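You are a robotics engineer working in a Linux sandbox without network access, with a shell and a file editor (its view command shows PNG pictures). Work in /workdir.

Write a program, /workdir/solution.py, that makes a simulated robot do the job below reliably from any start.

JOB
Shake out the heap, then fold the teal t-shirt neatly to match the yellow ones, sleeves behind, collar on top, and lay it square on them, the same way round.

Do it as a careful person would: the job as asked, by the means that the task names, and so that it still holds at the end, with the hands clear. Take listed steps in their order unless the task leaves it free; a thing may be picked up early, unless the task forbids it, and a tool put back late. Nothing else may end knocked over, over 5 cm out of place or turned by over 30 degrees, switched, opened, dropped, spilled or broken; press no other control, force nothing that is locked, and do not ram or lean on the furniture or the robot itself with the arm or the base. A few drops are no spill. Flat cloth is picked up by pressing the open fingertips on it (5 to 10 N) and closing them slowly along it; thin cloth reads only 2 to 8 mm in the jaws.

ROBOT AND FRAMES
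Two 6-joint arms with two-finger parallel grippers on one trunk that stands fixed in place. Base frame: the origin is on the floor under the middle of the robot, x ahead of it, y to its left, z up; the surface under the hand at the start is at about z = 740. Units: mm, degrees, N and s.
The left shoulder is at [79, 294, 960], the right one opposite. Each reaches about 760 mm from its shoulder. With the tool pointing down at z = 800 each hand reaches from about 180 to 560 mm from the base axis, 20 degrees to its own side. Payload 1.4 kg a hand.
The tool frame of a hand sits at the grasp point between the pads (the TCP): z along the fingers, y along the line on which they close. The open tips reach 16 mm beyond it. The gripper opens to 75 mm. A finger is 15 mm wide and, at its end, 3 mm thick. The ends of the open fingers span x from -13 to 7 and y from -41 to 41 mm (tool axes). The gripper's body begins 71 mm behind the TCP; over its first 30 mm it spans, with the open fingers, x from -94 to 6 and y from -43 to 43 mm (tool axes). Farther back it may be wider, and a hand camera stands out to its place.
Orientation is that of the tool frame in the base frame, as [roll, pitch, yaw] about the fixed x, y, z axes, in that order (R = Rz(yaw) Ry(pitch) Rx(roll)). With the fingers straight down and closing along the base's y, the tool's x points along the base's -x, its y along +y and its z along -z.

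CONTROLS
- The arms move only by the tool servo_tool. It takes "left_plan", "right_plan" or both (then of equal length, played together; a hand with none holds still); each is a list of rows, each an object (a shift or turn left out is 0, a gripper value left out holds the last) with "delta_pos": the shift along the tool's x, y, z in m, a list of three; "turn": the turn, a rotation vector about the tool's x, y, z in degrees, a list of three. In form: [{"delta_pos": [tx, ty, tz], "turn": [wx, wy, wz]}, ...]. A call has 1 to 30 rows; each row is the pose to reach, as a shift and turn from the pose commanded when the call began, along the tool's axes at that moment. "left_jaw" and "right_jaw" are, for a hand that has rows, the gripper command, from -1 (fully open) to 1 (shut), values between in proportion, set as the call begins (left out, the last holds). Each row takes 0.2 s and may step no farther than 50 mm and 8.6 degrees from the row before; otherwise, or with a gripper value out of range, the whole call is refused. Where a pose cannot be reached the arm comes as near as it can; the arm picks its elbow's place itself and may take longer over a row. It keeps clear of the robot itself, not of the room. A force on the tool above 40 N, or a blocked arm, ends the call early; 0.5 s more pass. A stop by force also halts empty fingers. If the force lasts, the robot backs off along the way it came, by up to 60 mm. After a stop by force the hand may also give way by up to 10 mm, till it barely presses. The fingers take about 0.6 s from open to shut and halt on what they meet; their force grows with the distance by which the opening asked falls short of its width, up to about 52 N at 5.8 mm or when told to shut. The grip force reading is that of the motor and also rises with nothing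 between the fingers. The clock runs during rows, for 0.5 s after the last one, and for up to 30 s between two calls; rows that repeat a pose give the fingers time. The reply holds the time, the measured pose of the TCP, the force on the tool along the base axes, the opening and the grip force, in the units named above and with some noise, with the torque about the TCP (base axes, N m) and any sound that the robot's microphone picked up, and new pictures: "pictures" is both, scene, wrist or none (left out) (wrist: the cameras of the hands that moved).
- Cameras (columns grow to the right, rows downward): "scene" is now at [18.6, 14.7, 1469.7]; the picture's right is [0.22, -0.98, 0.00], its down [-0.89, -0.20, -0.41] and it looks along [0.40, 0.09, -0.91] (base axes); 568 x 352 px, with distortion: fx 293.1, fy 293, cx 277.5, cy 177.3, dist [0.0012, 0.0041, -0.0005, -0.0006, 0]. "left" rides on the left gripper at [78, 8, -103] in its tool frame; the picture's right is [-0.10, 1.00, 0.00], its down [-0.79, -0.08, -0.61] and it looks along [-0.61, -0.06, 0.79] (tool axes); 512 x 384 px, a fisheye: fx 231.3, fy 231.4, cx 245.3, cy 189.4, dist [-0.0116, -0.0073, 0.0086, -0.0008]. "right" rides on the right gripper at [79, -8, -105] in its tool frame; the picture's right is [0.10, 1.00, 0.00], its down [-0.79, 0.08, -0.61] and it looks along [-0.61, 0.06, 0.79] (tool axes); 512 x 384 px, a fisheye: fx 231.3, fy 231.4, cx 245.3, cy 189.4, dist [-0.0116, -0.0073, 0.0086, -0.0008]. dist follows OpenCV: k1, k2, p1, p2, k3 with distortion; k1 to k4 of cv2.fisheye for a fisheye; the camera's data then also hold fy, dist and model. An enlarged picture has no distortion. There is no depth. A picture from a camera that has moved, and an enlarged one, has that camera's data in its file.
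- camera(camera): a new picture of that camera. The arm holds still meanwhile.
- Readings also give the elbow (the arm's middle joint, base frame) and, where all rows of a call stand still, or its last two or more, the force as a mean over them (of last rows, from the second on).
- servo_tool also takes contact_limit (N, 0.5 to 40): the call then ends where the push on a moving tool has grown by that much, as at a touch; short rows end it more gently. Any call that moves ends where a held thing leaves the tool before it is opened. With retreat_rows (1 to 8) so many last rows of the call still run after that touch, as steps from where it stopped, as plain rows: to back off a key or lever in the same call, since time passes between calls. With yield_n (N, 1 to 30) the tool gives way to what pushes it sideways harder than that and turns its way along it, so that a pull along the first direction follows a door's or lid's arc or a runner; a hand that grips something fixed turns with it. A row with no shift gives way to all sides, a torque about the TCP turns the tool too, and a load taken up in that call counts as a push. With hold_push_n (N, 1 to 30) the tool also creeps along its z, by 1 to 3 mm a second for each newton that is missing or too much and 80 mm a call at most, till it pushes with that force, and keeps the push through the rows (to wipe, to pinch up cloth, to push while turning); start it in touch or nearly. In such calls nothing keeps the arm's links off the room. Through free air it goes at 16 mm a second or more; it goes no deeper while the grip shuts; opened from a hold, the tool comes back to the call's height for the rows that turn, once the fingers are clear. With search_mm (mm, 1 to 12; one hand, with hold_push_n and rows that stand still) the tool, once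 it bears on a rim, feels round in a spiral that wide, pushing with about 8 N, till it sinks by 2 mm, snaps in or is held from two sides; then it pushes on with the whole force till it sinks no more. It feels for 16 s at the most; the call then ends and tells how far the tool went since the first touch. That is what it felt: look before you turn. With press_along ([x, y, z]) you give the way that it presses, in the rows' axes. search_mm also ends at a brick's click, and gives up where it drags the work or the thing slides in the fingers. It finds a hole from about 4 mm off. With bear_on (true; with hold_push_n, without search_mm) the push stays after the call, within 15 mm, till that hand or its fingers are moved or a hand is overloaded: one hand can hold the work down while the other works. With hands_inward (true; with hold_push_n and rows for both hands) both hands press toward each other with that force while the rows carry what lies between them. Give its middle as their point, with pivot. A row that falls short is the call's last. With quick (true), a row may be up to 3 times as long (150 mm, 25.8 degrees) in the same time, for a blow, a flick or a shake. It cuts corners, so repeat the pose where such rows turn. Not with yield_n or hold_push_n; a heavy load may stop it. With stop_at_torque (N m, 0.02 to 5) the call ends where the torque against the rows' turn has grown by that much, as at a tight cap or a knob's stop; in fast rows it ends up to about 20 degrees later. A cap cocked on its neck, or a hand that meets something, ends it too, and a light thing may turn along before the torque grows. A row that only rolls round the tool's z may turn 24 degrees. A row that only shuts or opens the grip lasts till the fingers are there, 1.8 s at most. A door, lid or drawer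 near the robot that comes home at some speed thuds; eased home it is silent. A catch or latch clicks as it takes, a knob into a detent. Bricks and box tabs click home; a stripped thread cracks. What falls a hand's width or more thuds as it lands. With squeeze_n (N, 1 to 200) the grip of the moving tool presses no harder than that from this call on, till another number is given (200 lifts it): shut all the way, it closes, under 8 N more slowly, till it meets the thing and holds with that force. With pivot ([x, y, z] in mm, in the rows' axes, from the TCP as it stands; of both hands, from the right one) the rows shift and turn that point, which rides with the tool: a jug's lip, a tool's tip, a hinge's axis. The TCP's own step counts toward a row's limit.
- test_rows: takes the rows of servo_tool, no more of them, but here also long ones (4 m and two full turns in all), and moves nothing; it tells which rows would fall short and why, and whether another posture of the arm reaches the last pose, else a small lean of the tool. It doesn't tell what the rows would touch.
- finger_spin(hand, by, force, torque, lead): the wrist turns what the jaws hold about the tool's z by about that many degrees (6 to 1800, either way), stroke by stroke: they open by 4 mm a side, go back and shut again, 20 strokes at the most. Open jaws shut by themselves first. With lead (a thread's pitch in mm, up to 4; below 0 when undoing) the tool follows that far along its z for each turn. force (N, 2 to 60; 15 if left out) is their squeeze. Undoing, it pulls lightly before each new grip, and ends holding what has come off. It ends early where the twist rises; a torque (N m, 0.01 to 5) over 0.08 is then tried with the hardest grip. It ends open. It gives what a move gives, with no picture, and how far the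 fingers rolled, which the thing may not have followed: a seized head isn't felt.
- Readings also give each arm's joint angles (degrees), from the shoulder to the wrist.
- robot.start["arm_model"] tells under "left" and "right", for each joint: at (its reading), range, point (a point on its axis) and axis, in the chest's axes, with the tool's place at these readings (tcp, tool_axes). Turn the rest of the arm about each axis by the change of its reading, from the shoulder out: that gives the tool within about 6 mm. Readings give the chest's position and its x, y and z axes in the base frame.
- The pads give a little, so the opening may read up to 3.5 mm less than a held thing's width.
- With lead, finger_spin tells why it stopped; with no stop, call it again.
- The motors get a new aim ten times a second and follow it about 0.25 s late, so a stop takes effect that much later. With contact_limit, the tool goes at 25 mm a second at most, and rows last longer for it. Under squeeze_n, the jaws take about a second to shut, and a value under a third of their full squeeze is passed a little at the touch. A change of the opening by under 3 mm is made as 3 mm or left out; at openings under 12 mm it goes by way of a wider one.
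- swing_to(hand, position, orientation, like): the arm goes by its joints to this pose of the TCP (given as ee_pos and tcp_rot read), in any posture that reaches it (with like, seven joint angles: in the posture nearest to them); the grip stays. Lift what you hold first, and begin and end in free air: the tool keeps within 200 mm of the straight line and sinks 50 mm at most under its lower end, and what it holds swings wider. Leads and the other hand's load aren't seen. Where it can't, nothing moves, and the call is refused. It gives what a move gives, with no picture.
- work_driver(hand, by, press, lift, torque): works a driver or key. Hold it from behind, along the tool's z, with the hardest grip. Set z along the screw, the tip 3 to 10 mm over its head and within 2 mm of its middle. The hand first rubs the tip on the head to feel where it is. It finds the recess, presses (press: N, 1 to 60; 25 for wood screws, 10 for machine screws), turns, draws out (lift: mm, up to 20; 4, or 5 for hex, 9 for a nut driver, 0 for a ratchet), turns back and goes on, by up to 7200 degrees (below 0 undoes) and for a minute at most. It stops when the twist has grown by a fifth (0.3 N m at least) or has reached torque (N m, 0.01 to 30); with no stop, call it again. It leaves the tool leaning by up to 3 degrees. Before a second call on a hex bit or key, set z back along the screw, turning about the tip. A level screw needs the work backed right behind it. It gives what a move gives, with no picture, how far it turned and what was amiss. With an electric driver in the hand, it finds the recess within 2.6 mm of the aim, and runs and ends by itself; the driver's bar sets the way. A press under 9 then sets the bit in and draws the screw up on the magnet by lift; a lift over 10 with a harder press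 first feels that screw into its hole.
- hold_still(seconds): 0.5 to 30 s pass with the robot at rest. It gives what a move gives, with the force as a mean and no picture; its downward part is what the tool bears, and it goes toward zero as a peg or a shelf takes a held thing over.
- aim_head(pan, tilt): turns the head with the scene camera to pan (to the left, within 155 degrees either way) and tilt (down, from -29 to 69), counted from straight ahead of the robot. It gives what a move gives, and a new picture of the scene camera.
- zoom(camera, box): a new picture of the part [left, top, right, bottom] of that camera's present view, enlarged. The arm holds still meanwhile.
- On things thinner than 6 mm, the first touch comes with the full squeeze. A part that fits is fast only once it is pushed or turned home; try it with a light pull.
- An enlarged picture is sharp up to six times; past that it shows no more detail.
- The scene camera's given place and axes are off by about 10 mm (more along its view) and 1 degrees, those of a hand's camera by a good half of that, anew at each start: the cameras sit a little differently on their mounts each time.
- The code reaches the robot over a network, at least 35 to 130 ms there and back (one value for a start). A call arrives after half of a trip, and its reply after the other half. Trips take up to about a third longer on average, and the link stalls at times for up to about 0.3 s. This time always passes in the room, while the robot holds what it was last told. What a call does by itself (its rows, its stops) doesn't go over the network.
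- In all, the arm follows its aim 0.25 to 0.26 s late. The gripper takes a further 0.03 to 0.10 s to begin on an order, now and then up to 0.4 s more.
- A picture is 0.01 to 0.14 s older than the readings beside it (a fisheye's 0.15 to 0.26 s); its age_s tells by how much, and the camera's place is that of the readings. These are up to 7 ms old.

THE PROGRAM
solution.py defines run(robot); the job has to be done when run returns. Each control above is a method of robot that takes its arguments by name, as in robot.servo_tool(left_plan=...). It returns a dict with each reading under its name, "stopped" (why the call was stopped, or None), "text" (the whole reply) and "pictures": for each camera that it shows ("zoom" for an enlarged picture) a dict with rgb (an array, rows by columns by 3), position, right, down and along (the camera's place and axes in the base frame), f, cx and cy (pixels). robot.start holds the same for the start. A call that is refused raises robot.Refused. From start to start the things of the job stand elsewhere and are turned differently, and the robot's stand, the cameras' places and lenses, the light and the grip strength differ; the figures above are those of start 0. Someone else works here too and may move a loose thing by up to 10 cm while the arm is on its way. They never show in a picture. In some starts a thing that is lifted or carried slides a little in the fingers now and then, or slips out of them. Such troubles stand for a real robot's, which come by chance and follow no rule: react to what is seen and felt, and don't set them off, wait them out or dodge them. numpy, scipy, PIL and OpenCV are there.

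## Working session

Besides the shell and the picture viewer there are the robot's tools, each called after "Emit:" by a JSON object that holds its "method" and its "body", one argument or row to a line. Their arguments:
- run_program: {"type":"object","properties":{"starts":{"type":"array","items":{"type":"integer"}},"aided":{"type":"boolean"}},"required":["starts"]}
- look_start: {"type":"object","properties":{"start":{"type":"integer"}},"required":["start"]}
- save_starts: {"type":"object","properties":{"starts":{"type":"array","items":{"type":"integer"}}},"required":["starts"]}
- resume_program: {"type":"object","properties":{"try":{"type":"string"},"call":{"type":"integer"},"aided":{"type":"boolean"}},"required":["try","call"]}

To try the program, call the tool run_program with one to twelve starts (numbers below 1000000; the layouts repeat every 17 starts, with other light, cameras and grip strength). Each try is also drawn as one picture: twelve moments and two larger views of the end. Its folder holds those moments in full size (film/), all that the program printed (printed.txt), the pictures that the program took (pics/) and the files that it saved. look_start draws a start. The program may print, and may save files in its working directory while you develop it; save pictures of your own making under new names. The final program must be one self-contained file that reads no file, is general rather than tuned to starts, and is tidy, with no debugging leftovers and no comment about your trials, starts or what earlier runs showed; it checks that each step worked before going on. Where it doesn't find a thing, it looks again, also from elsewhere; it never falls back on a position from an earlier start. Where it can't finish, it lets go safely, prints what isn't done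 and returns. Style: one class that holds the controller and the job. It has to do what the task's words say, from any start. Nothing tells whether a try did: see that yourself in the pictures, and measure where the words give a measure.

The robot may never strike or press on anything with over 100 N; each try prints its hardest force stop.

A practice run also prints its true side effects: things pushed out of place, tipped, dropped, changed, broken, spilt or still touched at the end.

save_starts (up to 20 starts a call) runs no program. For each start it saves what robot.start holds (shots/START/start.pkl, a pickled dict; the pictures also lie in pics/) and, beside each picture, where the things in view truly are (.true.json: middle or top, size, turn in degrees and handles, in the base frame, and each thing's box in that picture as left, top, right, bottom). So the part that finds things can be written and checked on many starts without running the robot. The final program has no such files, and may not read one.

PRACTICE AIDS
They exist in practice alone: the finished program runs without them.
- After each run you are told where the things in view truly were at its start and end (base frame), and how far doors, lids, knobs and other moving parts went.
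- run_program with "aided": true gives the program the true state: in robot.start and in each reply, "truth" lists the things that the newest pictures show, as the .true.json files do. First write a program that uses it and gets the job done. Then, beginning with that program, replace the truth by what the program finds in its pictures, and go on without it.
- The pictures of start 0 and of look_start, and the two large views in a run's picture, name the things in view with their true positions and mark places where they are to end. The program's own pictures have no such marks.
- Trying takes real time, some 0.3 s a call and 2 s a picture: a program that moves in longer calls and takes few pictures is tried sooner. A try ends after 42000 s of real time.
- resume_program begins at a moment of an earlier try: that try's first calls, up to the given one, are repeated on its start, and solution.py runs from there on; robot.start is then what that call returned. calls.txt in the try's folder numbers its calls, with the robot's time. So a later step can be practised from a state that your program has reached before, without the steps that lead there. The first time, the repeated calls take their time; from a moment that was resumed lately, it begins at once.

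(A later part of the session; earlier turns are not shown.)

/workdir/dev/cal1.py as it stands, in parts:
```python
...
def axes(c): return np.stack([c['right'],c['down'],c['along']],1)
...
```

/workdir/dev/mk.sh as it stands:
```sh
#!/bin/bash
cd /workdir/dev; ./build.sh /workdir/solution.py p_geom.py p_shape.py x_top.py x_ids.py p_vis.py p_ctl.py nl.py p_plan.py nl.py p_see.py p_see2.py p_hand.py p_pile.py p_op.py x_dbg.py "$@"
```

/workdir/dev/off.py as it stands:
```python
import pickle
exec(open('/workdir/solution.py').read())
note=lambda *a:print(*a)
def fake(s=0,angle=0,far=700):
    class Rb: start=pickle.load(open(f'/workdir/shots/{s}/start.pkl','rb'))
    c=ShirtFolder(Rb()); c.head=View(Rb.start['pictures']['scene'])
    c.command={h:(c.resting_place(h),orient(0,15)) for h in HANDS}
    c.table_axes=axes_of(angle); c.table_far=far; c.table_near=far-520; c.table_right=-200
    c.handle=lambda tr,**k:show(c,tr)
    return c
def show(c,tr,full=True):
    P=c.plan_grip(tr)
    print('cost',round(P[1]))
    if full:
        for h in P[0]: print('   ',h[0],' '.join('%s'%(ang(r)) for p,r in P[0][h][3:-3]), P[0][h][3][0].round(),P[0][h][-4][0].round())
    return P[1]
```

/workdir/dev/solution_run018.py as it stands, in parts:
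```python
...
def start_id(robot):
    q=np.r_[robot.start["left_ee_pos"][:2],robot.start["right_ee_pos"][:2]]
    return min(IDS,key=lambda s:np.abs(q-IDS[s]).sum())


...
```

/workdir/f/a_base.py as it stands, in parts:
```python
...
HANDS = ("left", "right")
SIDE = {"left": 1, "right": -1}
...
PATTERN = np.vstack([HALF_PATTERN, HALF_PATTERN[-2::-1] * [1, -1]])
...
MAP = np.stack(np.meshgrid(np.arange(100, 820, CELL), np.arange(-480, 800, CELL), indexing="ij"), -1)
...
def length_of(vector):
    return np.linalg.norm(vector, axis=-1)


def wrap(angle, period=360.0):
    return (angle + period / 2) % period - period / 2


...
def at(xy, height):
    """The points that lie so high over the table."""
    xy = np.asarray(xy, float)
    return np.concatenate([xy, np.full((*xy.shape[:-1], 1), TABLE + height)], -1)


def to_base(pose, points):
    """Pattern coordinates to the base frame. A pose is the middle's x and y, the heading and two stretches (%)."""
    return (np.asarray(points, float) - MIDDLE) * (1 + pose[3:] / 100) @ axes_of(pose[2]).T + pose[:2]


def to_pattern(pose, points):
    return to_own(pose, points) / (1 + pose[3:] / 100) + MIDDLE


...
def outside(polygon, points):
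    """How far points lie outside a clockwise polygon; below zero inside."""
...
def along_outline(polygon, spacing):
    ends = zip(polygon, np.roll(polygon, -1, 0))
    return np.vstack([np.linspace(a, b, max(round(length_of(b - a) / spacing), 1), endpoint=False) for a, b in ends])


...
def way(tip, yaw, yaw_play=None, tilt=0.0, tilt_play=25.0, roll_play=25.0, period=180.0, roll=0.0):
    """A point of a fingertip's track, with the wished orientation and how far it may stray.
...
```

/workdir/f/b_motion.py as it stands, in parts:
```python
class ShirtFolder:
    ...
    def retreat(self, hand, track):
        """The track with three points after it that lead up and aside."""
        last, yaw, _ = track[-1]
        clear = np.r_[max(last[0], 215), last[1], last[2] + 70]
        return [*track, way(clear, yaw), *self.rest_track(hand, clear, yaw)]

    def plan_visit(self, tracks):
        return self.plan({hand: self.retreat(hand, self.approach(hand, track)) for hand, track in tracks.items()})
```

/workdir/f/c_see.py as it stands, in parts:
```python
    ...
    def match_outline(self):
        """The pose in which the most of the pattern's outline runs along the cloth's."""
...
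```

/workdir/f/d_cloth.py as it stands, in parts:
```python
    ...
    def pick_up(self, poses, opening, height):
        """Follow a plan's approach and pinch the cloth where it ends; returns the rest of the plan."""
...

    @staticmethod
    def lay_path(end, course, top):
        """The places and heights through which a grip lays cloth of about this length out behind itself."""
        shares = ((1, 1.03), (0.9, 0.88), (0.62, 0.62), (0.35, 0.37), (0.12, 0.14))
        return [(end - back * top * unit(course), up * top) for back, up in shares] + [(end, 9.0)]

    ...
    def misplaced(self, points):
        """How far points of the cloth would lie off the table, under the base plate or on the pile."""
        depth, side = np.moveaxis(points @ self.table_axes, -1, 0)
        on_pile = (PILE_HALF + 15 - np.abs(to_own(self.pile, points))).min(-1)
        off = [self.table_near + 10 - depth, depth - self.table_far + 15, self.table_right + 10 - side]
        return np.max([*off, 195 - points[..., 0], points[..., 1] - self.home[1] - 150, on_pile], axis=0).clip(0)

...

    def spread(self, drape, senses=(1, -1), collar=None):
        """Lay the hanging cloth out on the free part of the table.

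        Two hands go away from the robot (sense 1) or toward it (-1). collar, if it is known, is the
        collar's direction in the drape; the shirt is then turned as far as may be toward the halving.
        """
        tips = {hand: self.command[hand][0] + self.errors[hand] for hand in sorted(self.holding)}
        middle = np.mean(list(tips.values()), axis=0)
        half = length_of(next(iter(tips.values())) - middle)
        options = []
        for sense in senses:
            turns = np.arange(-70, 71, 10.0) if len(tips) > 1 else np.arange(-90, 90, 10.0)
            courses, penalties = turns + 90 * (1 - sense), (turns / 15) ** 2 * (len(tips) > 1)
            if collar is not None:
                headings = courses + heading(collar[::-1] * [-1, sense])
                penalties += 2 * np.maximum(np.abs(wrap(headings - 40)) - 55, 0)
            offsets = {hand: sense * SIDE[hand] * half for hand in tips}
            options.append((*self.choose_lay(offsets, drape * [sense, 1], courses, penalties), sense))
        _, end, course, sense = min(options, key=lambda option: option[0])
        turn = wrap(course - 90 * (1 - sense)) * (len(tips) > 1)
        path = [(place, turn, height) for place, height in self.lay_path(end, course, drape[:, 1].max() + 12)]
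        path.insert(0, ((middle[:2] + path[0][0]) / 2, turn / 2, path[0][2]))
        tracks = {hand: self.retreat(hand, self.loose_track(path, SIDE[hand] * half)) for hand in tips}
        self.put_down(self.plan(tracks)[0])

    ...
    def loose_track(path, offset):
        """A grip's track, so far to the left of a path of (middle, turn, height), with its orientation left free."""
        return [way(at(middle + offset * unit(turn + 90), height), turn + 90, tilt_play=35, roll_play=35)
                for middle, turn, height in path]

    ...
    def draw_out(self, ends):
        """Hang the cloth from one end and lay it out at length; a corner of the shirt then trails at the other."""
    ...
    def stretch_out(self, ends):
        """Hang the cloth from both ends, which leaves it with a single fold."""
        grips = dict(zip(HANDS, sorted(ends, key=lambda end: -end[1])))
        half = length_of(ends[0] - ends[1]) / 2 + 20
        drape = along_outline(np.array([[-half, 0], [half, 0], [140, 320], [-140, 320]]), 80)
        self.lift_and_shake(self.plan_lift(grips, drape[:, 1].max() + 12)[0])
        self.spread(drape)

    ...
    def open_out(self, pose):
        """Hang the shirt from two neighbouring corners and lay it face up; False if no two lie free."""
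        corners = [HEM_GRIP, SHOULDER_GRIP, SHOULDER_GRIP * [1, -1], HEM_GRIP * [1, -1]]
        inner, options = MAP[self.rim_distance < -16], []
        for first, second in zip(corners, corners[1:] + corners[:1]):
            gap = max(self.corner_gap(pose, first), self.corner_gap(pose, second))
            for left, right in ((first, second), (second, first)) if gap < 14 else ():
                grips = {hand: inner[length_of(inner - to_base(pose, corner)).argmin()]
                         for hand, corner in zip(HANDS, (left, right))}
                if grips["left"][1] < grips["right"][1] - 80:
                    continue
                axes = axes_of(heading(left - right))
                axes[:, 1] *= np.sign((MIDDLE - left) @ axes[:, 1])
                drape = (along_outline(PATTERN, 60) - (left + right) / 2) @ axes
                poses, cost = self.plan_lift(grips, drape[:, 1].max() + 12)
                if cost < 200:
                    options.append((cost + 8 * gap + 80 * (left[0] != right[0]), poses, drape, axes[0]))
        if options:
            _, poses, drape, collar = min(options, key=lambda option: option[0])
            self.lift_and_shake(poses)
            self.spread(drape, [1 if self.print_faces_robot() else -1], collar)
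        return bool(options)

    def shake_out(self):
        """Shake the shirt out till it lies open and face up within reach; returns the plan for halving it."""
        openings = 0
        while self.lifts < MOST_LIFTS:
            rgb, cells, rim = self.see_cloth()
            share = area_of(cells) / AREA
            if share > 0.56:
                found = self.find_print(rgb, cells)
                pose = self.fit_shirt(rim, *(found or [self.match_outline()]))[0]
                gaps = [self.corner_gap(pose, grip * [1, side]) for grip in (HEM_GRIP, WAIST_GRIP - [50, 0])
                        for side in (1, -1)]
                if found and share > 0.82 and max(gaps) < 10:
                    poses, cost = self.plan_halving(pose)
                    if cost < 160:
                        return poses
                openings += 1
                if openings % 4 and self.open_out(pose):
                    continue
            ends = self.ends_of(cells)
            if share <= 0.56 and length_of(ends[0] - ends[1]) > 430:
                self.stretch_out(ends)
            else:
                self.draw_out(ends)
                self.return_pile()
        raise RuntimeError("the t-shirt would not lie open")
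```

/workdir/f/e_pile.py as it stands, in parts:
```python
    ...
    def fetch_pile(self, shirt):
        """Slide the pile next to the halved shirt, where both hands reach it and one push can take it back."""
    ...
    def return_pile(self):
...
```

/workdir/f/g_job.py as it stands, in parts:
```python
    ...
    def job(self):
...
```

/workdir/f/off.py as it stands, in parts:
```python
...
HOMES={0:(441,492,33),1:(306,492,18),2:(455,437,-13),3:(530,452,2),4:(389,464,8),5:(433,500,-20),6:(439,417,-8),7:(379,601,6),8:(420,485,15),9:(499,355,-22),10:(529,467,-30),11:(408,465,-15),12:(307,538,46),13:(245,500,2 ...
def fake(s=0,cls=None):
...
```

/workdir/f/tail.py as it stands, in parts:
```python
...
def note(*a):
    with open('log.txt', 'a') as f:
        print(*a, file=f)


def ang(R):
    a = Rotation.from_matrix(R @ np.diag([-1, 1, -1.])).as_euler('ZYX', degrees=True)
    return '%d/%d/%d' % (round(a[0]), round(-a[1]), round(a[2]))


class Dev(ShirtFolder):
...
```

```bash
            super().play(paths, opening, **options)
        finally:
            if self.reply['stopped'] or 'out of reach' in self.reply['text']:
                note('SHORT', self.reply['stopped'], [l for l in self.reply['text'].splitlines() if 'reach' in l])
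                self.log('   at', paths)

    def plan(self, tracks):
        poses, cost = super().plan(tracks)
        if len(next(iter(tracks.values()))) > 4:
            note('  plan', round(cost), ' | '.join(h[0] + ' ' + ' '.join(ang(r) for p, r in poses[h][3:]) for h in poses))
        return poses, cost

    def see_cloth(self, height=2.0, spot=AHEAD):
        rgb, cells, rim = super().see_cloth(height, spot)
        self.seen, self.fitted = rgb, None
        self.looks = getattr(self, 'looks', 0) + 1
        cv2.imwrite('raw%02d_%d.png' % (self.looks, height), rgb[..., ::-1])
        note('SEE', self.looks, 'share %.2f' % (area_of(cells) / AREA), 't=%.0f real=%.0f' % (self.reply['time'], time.time() - T0),
             [(t['lies_open'], t['top_z'], np.int32(t['own_corners'])[:, :2].tolist()) for t in self.things('teal')])
        return rgb, cells, rim

    def fit_shirt(self, rim, pose, marks=None, halved=False):
        out = ShirtFolder.fit_shirt(rim, pose, marks, halved)
        self.fitted = out[0]
        note('  FIT', out[0], 'print' if marks else 'outline', 'gaps', np.abs(out[1]).mean().round(1), out[1].max().round(), out[2],
             [round(self.corner_gap(out[0], g * [1, s])) for g in (HEM_GRIP, WAIST_GRIP - [50, 0], SHOULDER_GRIP) for s in (1, -1)])
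        return out

    def locate(self, hand, height):
        seen = super().locate(hand, height)
        note('  aim', hand[0], None if seen is None else seen[0])
        return seen

    def pick_up(self, poses, opening, height):
        tag = traceback.extract_stack()[-2].name
        tag = traceback.extract_stack()[-3].name if tag == 'lift_and_shake' else tag
        note('OP', tag, {h: p[3][0] for h, p in poses.items()}, {h: ang(p[3][1]) for h, p in poses.items()})
        self.snap(tag, self.seen, self.fitted, [p[3][0] for p in poses.values()])
        out = super().pick_up(poses, opening, height)
        self.log('  held', poses)
        return out

    def carry(self, poses):
        super().carry(poses)
        self.log('  carried', poses)

    def shake(self, stroke):
        if stroke < 0 or self.shaking:
            super().shake(stroke)

    def choose_lay(self, *a):
        out = super().choose_lay(*a)
        note('  lay', round(out[0]), out[1:])
        return out

    def print_faces_robot(self):
        out = super().print_faces_robot()
        note('  PRINT faces robot', out)
        self.save('hang%d' % out, self.head['rgb'][..., ::-1])
        return out

    def see_pile(self, spot):
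        super().see_pile(spot)
        note('PILE', self.pile, [(t['centre'][:2], t['yaw'] + 90) for t in self.things('yellow')])

    def slide_pile(self, goal):
        note('SLIDE to', goal)
        super().slide_pile(goal)

    def plan_push(self, *push):
        out = super().plan_push(*push)
        note('  push', np.round(push), 'cost', round(out[0]), 'opening', out[2], ang(out[1][5][1]))
        return out

    def see_stack(self, expected):
        super().see_stack(expected)
        note('STACK', self.pile, 'expected', expected, 'home', self.home, [(t['centre'][:2], t['yaw'] + 90) for t in self.things('yellow')])
        self.from_head('home')

    def pile_picture(self, view, height):
        a, b = np.meshgrid(np.arange(165, -165, -0.8), np.arange(150, -150, -0.8), indexing='ij')
        return np.ascontiguousarray(sample(view, at(np.dstack([a, b]) @ axes_of(self.pile[2]).T + self.pile[:2], height))[..., ::-1])

    def from_head(self, tag):
        pile = self.pile
        im = self.pile_picture(self.enlarge(at(pile[:2] + 220 * unit(np.arange(0, 360, 30)), 55)), 55)
        cv2.rectangle(im, (int(55.5 / .8), int(50.5 / .8)), (int(244.5 / .8), int(279.5 / .8)), (0, 0, 255), 1)
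        self.save(tag, im)
        slabs = sorted(self.things('yellow'), key=lambda t: -t['centre'][2])
        if slabs:
            pile = np.r_[slabs[0]['centre'][:2], slabs[0]['yaw'] + 90]
        rel = lambda p: np.r_[to_own(pile, p[:2]), p[2] - 782].round().astype(int)
        for t in self.things('teal'):
            note(tag.upper(), 'centre', rel(t['centre']), 'top', t['top_z'] - 782, 'neck', rel(t['neck']), 'corners', *[rel(c)[:2] for c in t['own_corners']], 'open', t['lies_open'])

    def faults(self):
        out = super().faults()
        if self.stack is not None:
            note('JUDGE', out, 'edges', np.percentile(self.stack, [10, 90], axis=0).T.round().tolist(), 'extremes', np.percentile(self.stack, [0, 100], axis=0).T.round().tolist(), 'pile', self.pile)
        else:
            note('JUDGE', out)
        self.from_head('laid')
        return out if REDO else []

    def let_go(self):
        note('LETGO')
        self.peek('trouble')
        super().let_go()

    def crumple(self, uv, spot, drift=(0, 0)):
        """Make a heap of the flat shirt."""
        rgb, cells, rim = self.see_cloth()
        pose = self.fit_shirt(rim, *self.find_print(rgb, cells))[0]
        grip = to_base(pose, uv)
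        hand = 'left' if grip[1] > -50 else 'right'
        spot = np.array(spot, float)
        path = [(grip, 0, 100), ((grip + spot) / 2, 0, 300), (spot, 0, 400), (spot + drift, 0, 250), (spot - drift, 0, 150), (spot, 0, 70)]
        track = [way(at(grip, 0), 90, roll_play=1), *self.loose_track(path, 0)]
        self.put_down(self.pick_up(self.plan_visit({hand: track})[0], 32, 2.0))
        self.let_go_at = None
        self.lifts = 0


REDO = False
EOF
cat > mk.sh <<'EOF'
#!/bin/bash
# ./mk.sh            -> final program;   ./mk.sh exp.py -> with the development tail
cd /workdir/f
cat a_base.py b_motion.py c_see.py d_cloth.py e_pile.py g_job.py > ../solution.py
if [ -n "$1" ]; then cat tail.py ../dev/x_ids.py "$@" >> ../solution.py; fi
python3 -m py_compile ../solution.py; wc -l ../solution.py
EOF
chmod +x mk.sh; echo > none.py; ./mk.sh none.py
cat > off.py <<'EOF'
import pickle,glob
exec(open('/workdir/solution.py').read())
note=lambda *a:print(*a)
ROOMS={0:(5.5,708,-266),1:(6,690,-216),2:(-14,686,-202),3:(-13,664,-192),5:(-4,680,-184),7:(4,720,-176),9:(-6,732,-298),10:(-12.5,698,-184),12:(14.5,722,-288),13:(10,686,-278),15:(-4.5,722,-244),16:(-11.5,696,-246)}
HOMES={0:(441,492,33),1:(306,492,18),2:(455,437,-13),3:(530,452,2),4:(389,464,8),5:(433,500,-20),6:(439,417,-8),7:(379,601,6),8:(420,485,15),9:(499,355,-22),10:(529,467,-30),11:(408,465,-15),12:(307,538,46),13:(245,500,20),14:(429,460,35),15:(525,418,1),16:(566,278,9)}
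def fake(s=0,cls=None):
    class Rb: start=pickle.load(open(f'/workdir/shots/0/start.pkl','rb'))
    c=(cls or ShirtFolder)(Rb())
    c.command={h:(c.resting_place(h),orient(0,15)) for h in HANDS}
    angle,far,right=ROOMS.get(s,(0,700,-200))
    c.table_axes=axes_of(angle); c.table_far=far; c.table_near=far-520; c.table_right=right
    c.pile=c.home=np.array(HOMES[s],float)
    return c
EOF
cat > o1.py <<'EOF'
exec(open('off.py').read())
c=fake(16)
for h in (-70,-50,-30,0,40,80,100,115,130):
    o=[]
    for x,y in ((420,-60),(420,30),(420,120),(470,30)):
        t=time.time(); P,cost=c.plan_halving(np.array([x,y,h,0,0.])); o.append(round(cost))
    print(h,o,'%.1fs'%(time.time()-t))
EOF
python3 o1.py
```

```text
1462 ../solution.py
-70 [141, 116, 129, 140] 1.6s
-50 [76, 72, 87, 88] 1.5s
-30 [60, 59, 63, 60] 1.6s
0 [40, 45, 55, 44] 1.6s
40 [25, 26, 56, 39] 1.7s
80 [27, 34, 89, 50] 1.5s
100 [33, 51, 211, 85] 1.4s
115 [82, 129, 268, 101] 1.4s
130 [247, 324, 338, 203] 1.4s
```

```bash
cd /workdir/f && wc -l ?_*.py && cat > o2.py <<'EOF'
exec(open('off.py').read())
for s in HOMES:
    c=fake(s)
    c.see_pile=lambda spot:None; c.park=lambda *a,**k:None; c.move=lambda *a,**k:None
    def slide(g): c.pile=np.array(g,float)
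    c.slide_pile=slide
    c.fetch_pile(np.array([380,-136.]))
    o='%2d %s stage %s'%(s,HOMES[s],c.pile)
    c.stack=1
    pp=c.plan_push
    def plan_push(*a):
        global o
        r=pp(*a); o+='\n     push %s cost %d open %d %s'%(np.round(a),r[0],r[2],' '.join(ang(q[1]) for q in r[1][3:-3:2])); return r
    c.plan_push=plan_push
    def ss(e):
        global o
        c.pile=e; o+=' -> %s'%(e-c.home)
    c.see_stack=ss
    c.return_pile()
    print(o)
EOF
python3 o2.py
```

```text
  240 a_base.py
  206 b_motion.py
  266 c_see.py
  264 d_cloth.py
  171 e_pile.py
  135 g_job.py
 1282 total
 0 (441, 492, 33) stage [465. 256.  17.]
     push [ 90.  72. 237.  14.] cost 10 open 75 -73/-10/0 -69/-15/0 -62/-15/0 -59/-15/0 -> [ 0.   0.  -1.8]
 1 (306, 492, 18) stage [440. 256.  17.]
     push [ 90. 103. 271.   0.] cost 13 open 75 -73/-5/0 -73/-15/0 -73/-15/0 -73/-15/0 -> [ 0.  0. -1.]
 2 (455, 437, -13) stage [440. 256.   9.]
     push [ 90.  87. 182. -22.] cost 12 open 75 -81/-15/0 -86/-15/0 -97/-15/0 -103/-15/0 -> [0.  0.  0.2]
 3 (530, 452, 2) stage [465. 256.   9.]
     push [ 90.  66. 206.  -6.] cost 11 open 75 -81/-15/0 -83/-15/0 -86/-15/0 -87/-15/0 -> [-0.9  0.3  0.8]
 4 (389, 464, 8) stage [440. 256.  17.]
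     push [ 90.  90. 214.  -6.] cost 10 open 75 -73/-10/0 -75/-15/0 -78/-15/0 -79/-15/0 -> [0.  0.  2.6]
 5 (433, 500, -20) stage [440. 256.  17.]
     push [ 90.  93. 244. -37.] cost 26 open 75 -73/-15/0 -80/-15/0 -95/-15/0 -110/-25/-10 -> [-0.   0.   0.4]
 6 (439, 417, -8) stage [465. 256.  17.]
     push [ 90.  94. 163. -24.] cost 14 open 75 -73/-5/0 -81/-15/0 -97/-15/0 -> [-0.   0.   0.5]
 7 (379, 601, 6) stage [440. 256.  17.]
     push [ 90.  88. 350. -11.] cost 10 open 75 -73/-10/0 -75/-15/0 -78/-15/0 -82/-15/0 -84/-15/0 -> [0.  0.  0.5]
 8 (420, 485, 15) stage [440. 256.  17.]
     push [ 90.  78. 230.   0.] cost 9 open 75 -73/-15/0 -73/-15/0 -73/-15/0 -73/-15/0 -> [-0.  0.  2.]
 9 (499, 355, -22) stage [465. 256.   9.]
     push [ 90.  71. 105. -19.] cost 12 open 75 -81/-15/0 -90/-15/0 -100/-15/0 -> [ 0.   0.  12.2]
10 (529, 467, -30) stage [465. 256.   9.]
     push [ 90.  84. 220. -40.] cost 50 open 75 -81/-15/0 -91/-15/0 -111/-20/0 -111/-25/0 -> [ 0.   0.  -0.7]
11 (408, 465, -15) stage [440. 256.  17.]
     push [ 90.  98. 211. -32.] cost 11 open 75 -73/-10/0 -81/-15/0 -97/-15/0 -105/-15/0 -> [0.  0.  0.3]
12 (307, 538, 46) stage [440. 256.  17.]
     push [ 90.  84. 312.  28.] cost 10 open 75 -73/-10/0 -68/-15/0 -59/-15/0 -50/-15/0 -45/-15/0 -> [-0.   0.  -0.9]
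13 (245, 500, 20) stage [440. 256.  17.]
     push [ 90. 112. 312.   0.] cost 18 open 75 -73/0/0 -73/-15/0 -73/-15/0 -73/-15/0 -73/-15/0 -> [-0.  0. -3.]
14 (429, 460, 35) stage [440. 256.  17.]
     push [ 90.  67. 204.  18.] cost 9 open 75 -73/-15/0 -68/-15/0 -59/-15/0 -55/-15/0 -> [-0.   0.   0.4]
15 (525, 418, 1) stage [465. 256.   9.]
     push [ 90.  66. 173. -10.] cost 12 open 75 -81/-15/0 -84/-15/0 -91/-15/0 -> [-0.4  0.1 -2.4]
16 (566, 278, 9) stage [440. 256.  17.]
     push [  0.  -3. 128.  -8.] cost 24 open 0 -73/0/20 -76/0/20 -81/0/20 -> [0.  0.  0.3]
```

```bash
cd /workdir/f && cat > o3.py <<'EOF'
exec(open('off.py').read())
import sys
class Dry(ShirtFolder):
    faces=True
    def plan(self,tr):
        P,c=super().plan(tr); self.costs.append(round(c)); return P,c
    def lift_and_shake(self,poses):
        self.holding=set(poses); self.command.update({h:p[-1] for h,p in poses.items()})
        self.o+=' lift %s %s'%({h[0]:(p[3][0][:2].round().tolist(),ang(p[3][1]),ang(p[-1][1])) for h,p in poses.items()},self.costs); self.costs=[]
    def print_faces_robot(self): return self.faces
    def choose_lay(self,*a):
        r=super().choose_lay(*a); self.o+='\n      lay %d %s %d'%r; return r
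    def put_down(self,poses):
        print(self.o,'plan',self.costs,{h[0]:(p[1][0].round().tolist(),p[-4][0][:2].round().tolist()) for h,p in poses.items()})
def new(s,o):
    c=fake(s,Dry); c.costs=[]; c.o='%d %s'%(s,o); return c
A=lambda *a:np.array(a,float)
for s in (16,3,13):
    new(s,'draw').draw_out([A(250,-60),A(380,-230)])
    new(s,'stretch').stretch_out([A(300,-190),A(290,300)])
    for faces in (True,False):
        c=new(s,'open %s'%faces); c.faces=faces
        pose=A(420,20,142 if s!=3 else 38,0,0)
        c.rim_distance=outside(PATTERN,to_pattern(pose,MAP.reshape(-1,2))).reshape(MAP.shape[:2])
        cg=c.corner_gap; c.corner_gap=lambda p,g:30 if g[0]<100 and g[1]<0 else cg(p,g)
        if faces:
            t=time.time(); print('match',c.match_outline(),'%.1fs'%(time.time()-t))
        print(c.open_out(pose))
EOF
python3 o3.py
```

```text
16 draw lift {'l': ([250.0, -60.0], '40/-5/0', '60/-15/-50')} [11, 11, 20, 11]
      lay 5 [670. 162.] 30
      lay 1 [ 346. -270.] 260 plan [19] {'l': ([438.0, 249.0, 1283.0], [346.0, -270.0])}
16 stretch lift {'l': ([290.0, 300.0], '51/5/0', '50/5/-20'), 'r': ([300.0, -190.0], '-49/5/0', '-50/5/20')} [14]
      lay 10 [598. -78.] -10
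      lay 4 [274.  -6.] 180 plan [15] {'l': ([606.0, 243.0, 1082.0], [274.0, 243.0]), 'r': ([606.0, -255.0, 1082.0], [274.0, -255.0])}
match [418.  18. 140.   0.   0.] 1.2s
16 open True lift {'l': ([366.0, 234.0], '32/0/0', '70/0/-30'), 'r': ([199.0, 21.0], '22/-30/0', '60/30/-20')} [16, 19]
      lay 22 [616. -78.] 0 plan [20] {'l': ([214.0, 59.0, 1154.0], [616.0, 59.0]), 'r': ([214.0, -215.0, 1154.0], [616.0, -215.0])}
True
16 open False lift {'l': ([366.0, 234.0], '32/0/0', '70/0/-30'), 'r': ([199.0, 21.0], '22/-30/0', '60/30/-20')} [16, 19]
      lay 260 [220.  -6.] 180 plan [29] {'l': ([622.0, 131.0, 1154.0], [220.0, 131.0]), 'r': ([622.0, -143.0, 1154.0], [220.0, -143.0])}
True
3 draw lift {'l': ([250.0, -60.0], '40/-5/0', '60/-15/-50')} [11, 11, 20, 11]
      lay 2 [634. 234.] 40
      lay 0 [ 310. -246.] 250 plan [18] {'l': ([490.0, 249.0, 1283.0], [310.0, -246.0])}
3 stretch lift {'l': ([290.0, 300.0], '51/5/0', '50/5/-20'), 'r': ([300.0, -190.0], '-49/5/0', '-50/5/20')} [14]
      lay 1 [562.  18.] 0
      lay 0 [274.  42.] 170 plan [16] {'l': ([644.0, 229.0, 1082.0], [317.0, 287.0]), 'r': ([558.0, -261.0, 1082.0], [231.0, -203.0])}
match [418.  24.  40.   0.   0.] 1.2s
3 open True lift {'l': ([475.0, 234.0], '-32/5/0', '-70/30/20'), 'r': ([642.0, 21.0], '18/45/0', '-20/40/10')} [27, 53]
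      lay 15 [616.  66.] 0 plan [20] {'l': ([214.0, 203.0, 1154.0], [616.0, 203.0]), 'r': ([214.0, -71.0, 1154.0], [616.0, -71.0])}
True
3 open False lift {'l': ([475.0, 234.0], '-32/5/0', '-70/30/20'), 'r': ([642.0, 21.0], '18/45/0', '-20/40/10')} [27, 53]
      lay 256 [220.  18.] 180 plan [34] {'l': ([622.0, 155.0, 1154.0], [220.0, 155.0]), 'r': ([622.0, -119.0, 1154.0], [220.0, -119.0])}
True
13 draw lift {'l': ([250.0, -60.0], '40/-5/0', '60/-15/-50')} [11, 11, 20, 11]
      lay 5 [562. 282.] 50
      lay 2 [ 238. -222.] 240 plan [19] {'l': ([502.0, 234.0, 1283.0], [238.0, -222.0])}
13 stretch lift {'l': ([290.0, 300.0], '-49/5/0', '-50/20/10'), 'r': ([300.0, -190.0], '-49/5/0', '-50/5/20')} [14]
      lay 7 [562.  90.] 0
      lay 2 [256.  42.] 180 plan [14] {'l': ([588.0, 291.0, 1082.0], [256.0, 291.0]), 'r': ([588.0, -207.0, 1082.0], [256.0, -207.0])}
match [418.  18. 140.   0.   0.] 1.2s
13 open True lift {'l': ([366.0, 234.0], '32/0/0', '70/0/-30'), 'r': ([199.0, 21.0], '22/-30/0', '60/30/-20')} [16, 19]
      lay 26 [616.  66.] 0 plan [20] {'l': ([214.0, 203.0, 1154.0], [616.0, 203.0]), 'r': ([214.0, -71.0, 1154.0], [616.0, -71.0])}
True
13 open False lift {'l': ([366.0, 234.0], '32/0/0', '70/0/-30'), 'r': ([199.0, 21.0], '22/-30/0', '60/30/-20')} [16, 19]
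      lay 230 [346. 354.] 110 plan [33] {'l': ([612.0, 23.0, 1154.0], [475.0, 401.0]), 'r': ([355.0, -71.0, 1154.0], [217.0, 307.0])}
True
```

```bash
cd /workdir/f && python3 - <<'EOF'
s=open('d_cloth.py').read()
a=s.index('    def spread('); b=s.index('    @staticmethod\n    def loose_track')
s=s[:a]+'''    def spread(self, drape, senses=(1, -1)):
        """Lay the hanging cloth out on the free part of the table.

        One hand goes along the table; two go away from the robot (sense 1) or toward it (-1).
        """
        tips = {hand: self.command[hand][0] + self.errors[hand] for hand in sorted(self.holding)}
        middle, both = np.mean(list(tips.values()), axis=0), len(tips) > 1
        half, turns = length_of(next(iter(tips.values())) - middle), np.arange(-50, 51, 10.0)
        options = []
        for sense in senses:
            straight = 90 * (both - sense)
            offsets = {hand: sense * SIDE[hand] * half for hand in tips}
            cost, end, course = self.choose_lay(offsets, drape * [sense, 1], straight + turns, (turns / 10) ** 2)
            options.append((cost, end, course, (course - straight) * both))
        _, end, course, turn = min(options, key=lambda option: option[0])
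        path = [(place, turn, height) for place, height in self.lay_path(end, course, drape[:, 1].max() + 12)]
        path.insert(0, ((middle[:2] + path[0][0]) / 2, turn / 2, path[0][2]))
        tracks = {hand: self.retreat(hand, self.loose_track(path, SIDE[hand] * half)) for hand in tips}
        self.put_down(self.plan(tracks)[0])

'''+s[b:]
s=s.replace("self.table_near + 10 - depth, depth - self.table_far + 15, self.table_right + 10 - side","self.table_near + 20 - depth, depth - self.table_far + 20, self.table_right + 35 - side")
s=s.replace("poses, drape, axes[0]))","poses, drape))").replace("_, poses, drape, collar = min","_, poses, drape = min").replace("else -1], collar)","else -1])")
s=s.replace('''    def shake_out(self):''','''    def turn_shirt(self, pose):
        """Drag the open shirt round by two opposite corners, toward where it is easily halved."""
        turn = np.clip(wrap(40 - pose[2]), -85, 85)
        outline = along_outline(PATTERN, 60)
        goals = [np.r_[x, y, pose[2] + turn, pose[3:]] for x in (400, 420, 440) for y in range(-80, 61, 20)]
        goal = min(goals, key=lambda goal: self.misplaced(to_base(goal, outline)).mean() + 0.02 * goal[1])
        corners = np.array([[375, 135], [45, -125]]) * [1, np.copysign(1, turn)]
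        stages, plans = list(zip(np.linspace(pose, goal, 7), (0, 10, 10, 10, 10, 10, 4))), []
        for hands in (HANDS, HANDS[::-1]):
            plans.append(self.plan_visit({
                hand: [way(at(to_base(stage, corner), height), stage[2], roll_play=20 if height else 1)
                       for stage, height in stages] for hand, corner in zip(hands, corners)}))
        self.put_down(self.pick_up(min(plans, key=lambda plan: plan[1])[0], 30, 2.0))

    def shake_out(self):''')
s=s.replace('''                    if cost < 160:
                        return poses
''','''                    if cost < 160:
                        return poses
                    self.turn_shirt(pose)
                    continue
''')
open('d_cloth.py','w').write(s)
EOF
cat > x19.py <<'EOF'


def run(robot):
    c = Dev(robot)
    sid = start_id(robot)
    c.shaking = sid in (0, 3, 6, 9, 11, 14)
    note('VARIANT shaking', c.shaking)
    c.job()
EOF
./mk.sh x19.py; cat >> o3.py <<'EOF'
for s in (16,3,13):
  for h in (180,200,-100,130):
    c=new(s,'turn %d'%h); c.pick_up=lambda p,*a:p; c.turn_shirt(A(410,0,h,0,0))
EOF
python3 o3.py | grep -v "^True\|^match" | sed 's/ lift .*//' | cut -c1-170
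```

```text
1480 ../solution.py
16 draw
      lay 2 [ 346. -270.] -100
      lay 19 [382. 426.] 80 plan [19] {'l': ([438.0, 249.0, 1283.0], [346.0, -270.0])}
16 stretch
      lay 14 [634. -78.] -10
      lay 4 [274.  -6.] 180 plan [15] {'l': ([606.0, 243.0, 1082.0], [274.0, 243.0]), 'r': ([606.0, -255.0, 1082.0], [274.0, -255.0])}
16 open True
      lay 25 [616. -78.] 0 plan [20] {'l': ([214.0, 59.0, 1154.0], [616.0, 59.0]), 'r': ([214.0, -215.0, 1154.0], [616.0, -215.0])}
16 open False
      lay 106 [220. -30.] 180 plan [29] {'l': ([622.0, 107.0, 1154.0], [220.0, 107.0]), 'r': ([622.0, -167.0, 1154.0], [220.0, -167.0])}
3 draw
      lay 3 [ 382. -246.] -90
      lay 16 [400. 450.] 80 plan [19] {'l': ([382.0, 281.0, 1283.0], [382.0, -246.0])}
3 stretch
      lay 1 [562.  18.] 0
      lay 2 [274.  42.] 170 plan [10] {'l': ([230.0, 267.0, 1082.0], [562.0, 267.0]), 'r': ([230.0, -231.0, 1082.0], [562.0, -231.0])}
3 open True
      lay 16 [616.  66.] 0 plan [20] {'l': ([214.0, 203.0, 1154.0], [616.0, 203.0]), 'r': ([214.0, -71.0, 1154.0], [616.0, -71.0])}
3 open False
      lay 91 [220.  18.] 180 plan [34] {'l': ([622.0, 155.0, 1154.0], [220.0, 155.0]), 'r': ([622.0, -119.0, 1154.0], [220.0, -119.0])}
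13 draw
      lay 9 [ 400. -174.] -90
      lay 16 [454. 402.] 70 plan [17] {'l': ([400.0, 353.0, 1283.0], [400.0, -174.0])}
13 stretch
      lay 10 [562. 114.] 0
      lay 4 [256.  66.] 180 plan [14] {'l': ([588.0, 315.0, 1082.0], [256.0, 315.0]), 'r': ([588.0, -183.0, 1082.0], [256.0, -183.0])}
13 open True
      lay 39 [616.  66.] 0 plan [20] {'l': ([214.0, 203.0, 1154.0], [616.0, 203.0]), 'r': ([214.0, -71.0, 1154.0], [616.0, -71.0])}
13 open False
      lay 104 [220.  18.] 180 plan [29] {'l': ([622.0, 155.0, 1154.0], [220.0, 155.0]), 'r': ([622.0, -119.0, 1154.0], [220.0, -119.0])}
16 turn 180 plan [8, 167] {'l': ([250.0, 135.0, 840.0], [561.0, 91.0]), 'r': ([580.0, -125.0, 840.0], [330.0, -260.0])}
16 turn 200 plan [15, 179] {'l': ([215.0, 72.0, 840.0], [495.0, 122.0]), 'r': ([613.0, -59.0, 840.0], [399.0, -287.0])}
16 turn -100 plan [156, 29] {'r': ([515.0, -181.0, 840.0], [629.0, 49.0]), 'l': ([316.0, 189.0, 840.0], [243.0, -117.0])}
16 turn 130 plan [20, 619] {'l': ([411.0, 209.0, 840.0], [629.0, -42.0]), 'r': ([424.0, -211.0, 840.0], [211.0, -92.0])}
3 turn 180 plan [7, 240] {'l': ([250.0, 135.0, 840.0], [561.0, 171.0]), 'r': ([580.0, -125.0, 840.0], [330.0, -180.0])}
3 turn 200 plan [15, 136] {'l': ([215.0, 72.0, 840.0], [495.0, 222.0]), 'r': ([613.0, -59.0, 840.0], [399.0, -187.0])}
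3 turn -100 plan [144, 36] {'r': ([515.0, -181.0, 840.0], [609.0, 109.0]), 'l': ([316.0, 189.0, 840.0], [223.0, -57.0])}
3 turn 130 plan [16, 673] {'l': ([411.0, 209.0, 840.0], [629.0, 38.0]), 'r': ([424.0, -211.0, 840.0], [211.0, -12.0])}
13 turn 180 plan [7, 182] {'l': ([250.0, 135.0, 840.0], [541.0, 231.0]), 'r': ([580.0, -125.0, 840.0], [310.0, -120.0])}
13 turn 200 plan [15, 106] {'l': ([215.0, 72.0, 840.0], [495.0, 262.0]), 'r': ([613.0, -59.0, 840.0], [399.0, -147.0])}
13 turn -100 plan [141, 44] {'r': ([515.0, -181.0, 840.0], [609.0, 149.0]), 'l': ([316.0, 189.0, 840.0], [223.0, -17.0])}
13 turn 130 plan [15, 676] {'l': ([411.0, 209.0, 840.0], [629.0, 78.0]), 'r': ([424.0, -211.0, 840.0], [211.0, 28.0])}
```

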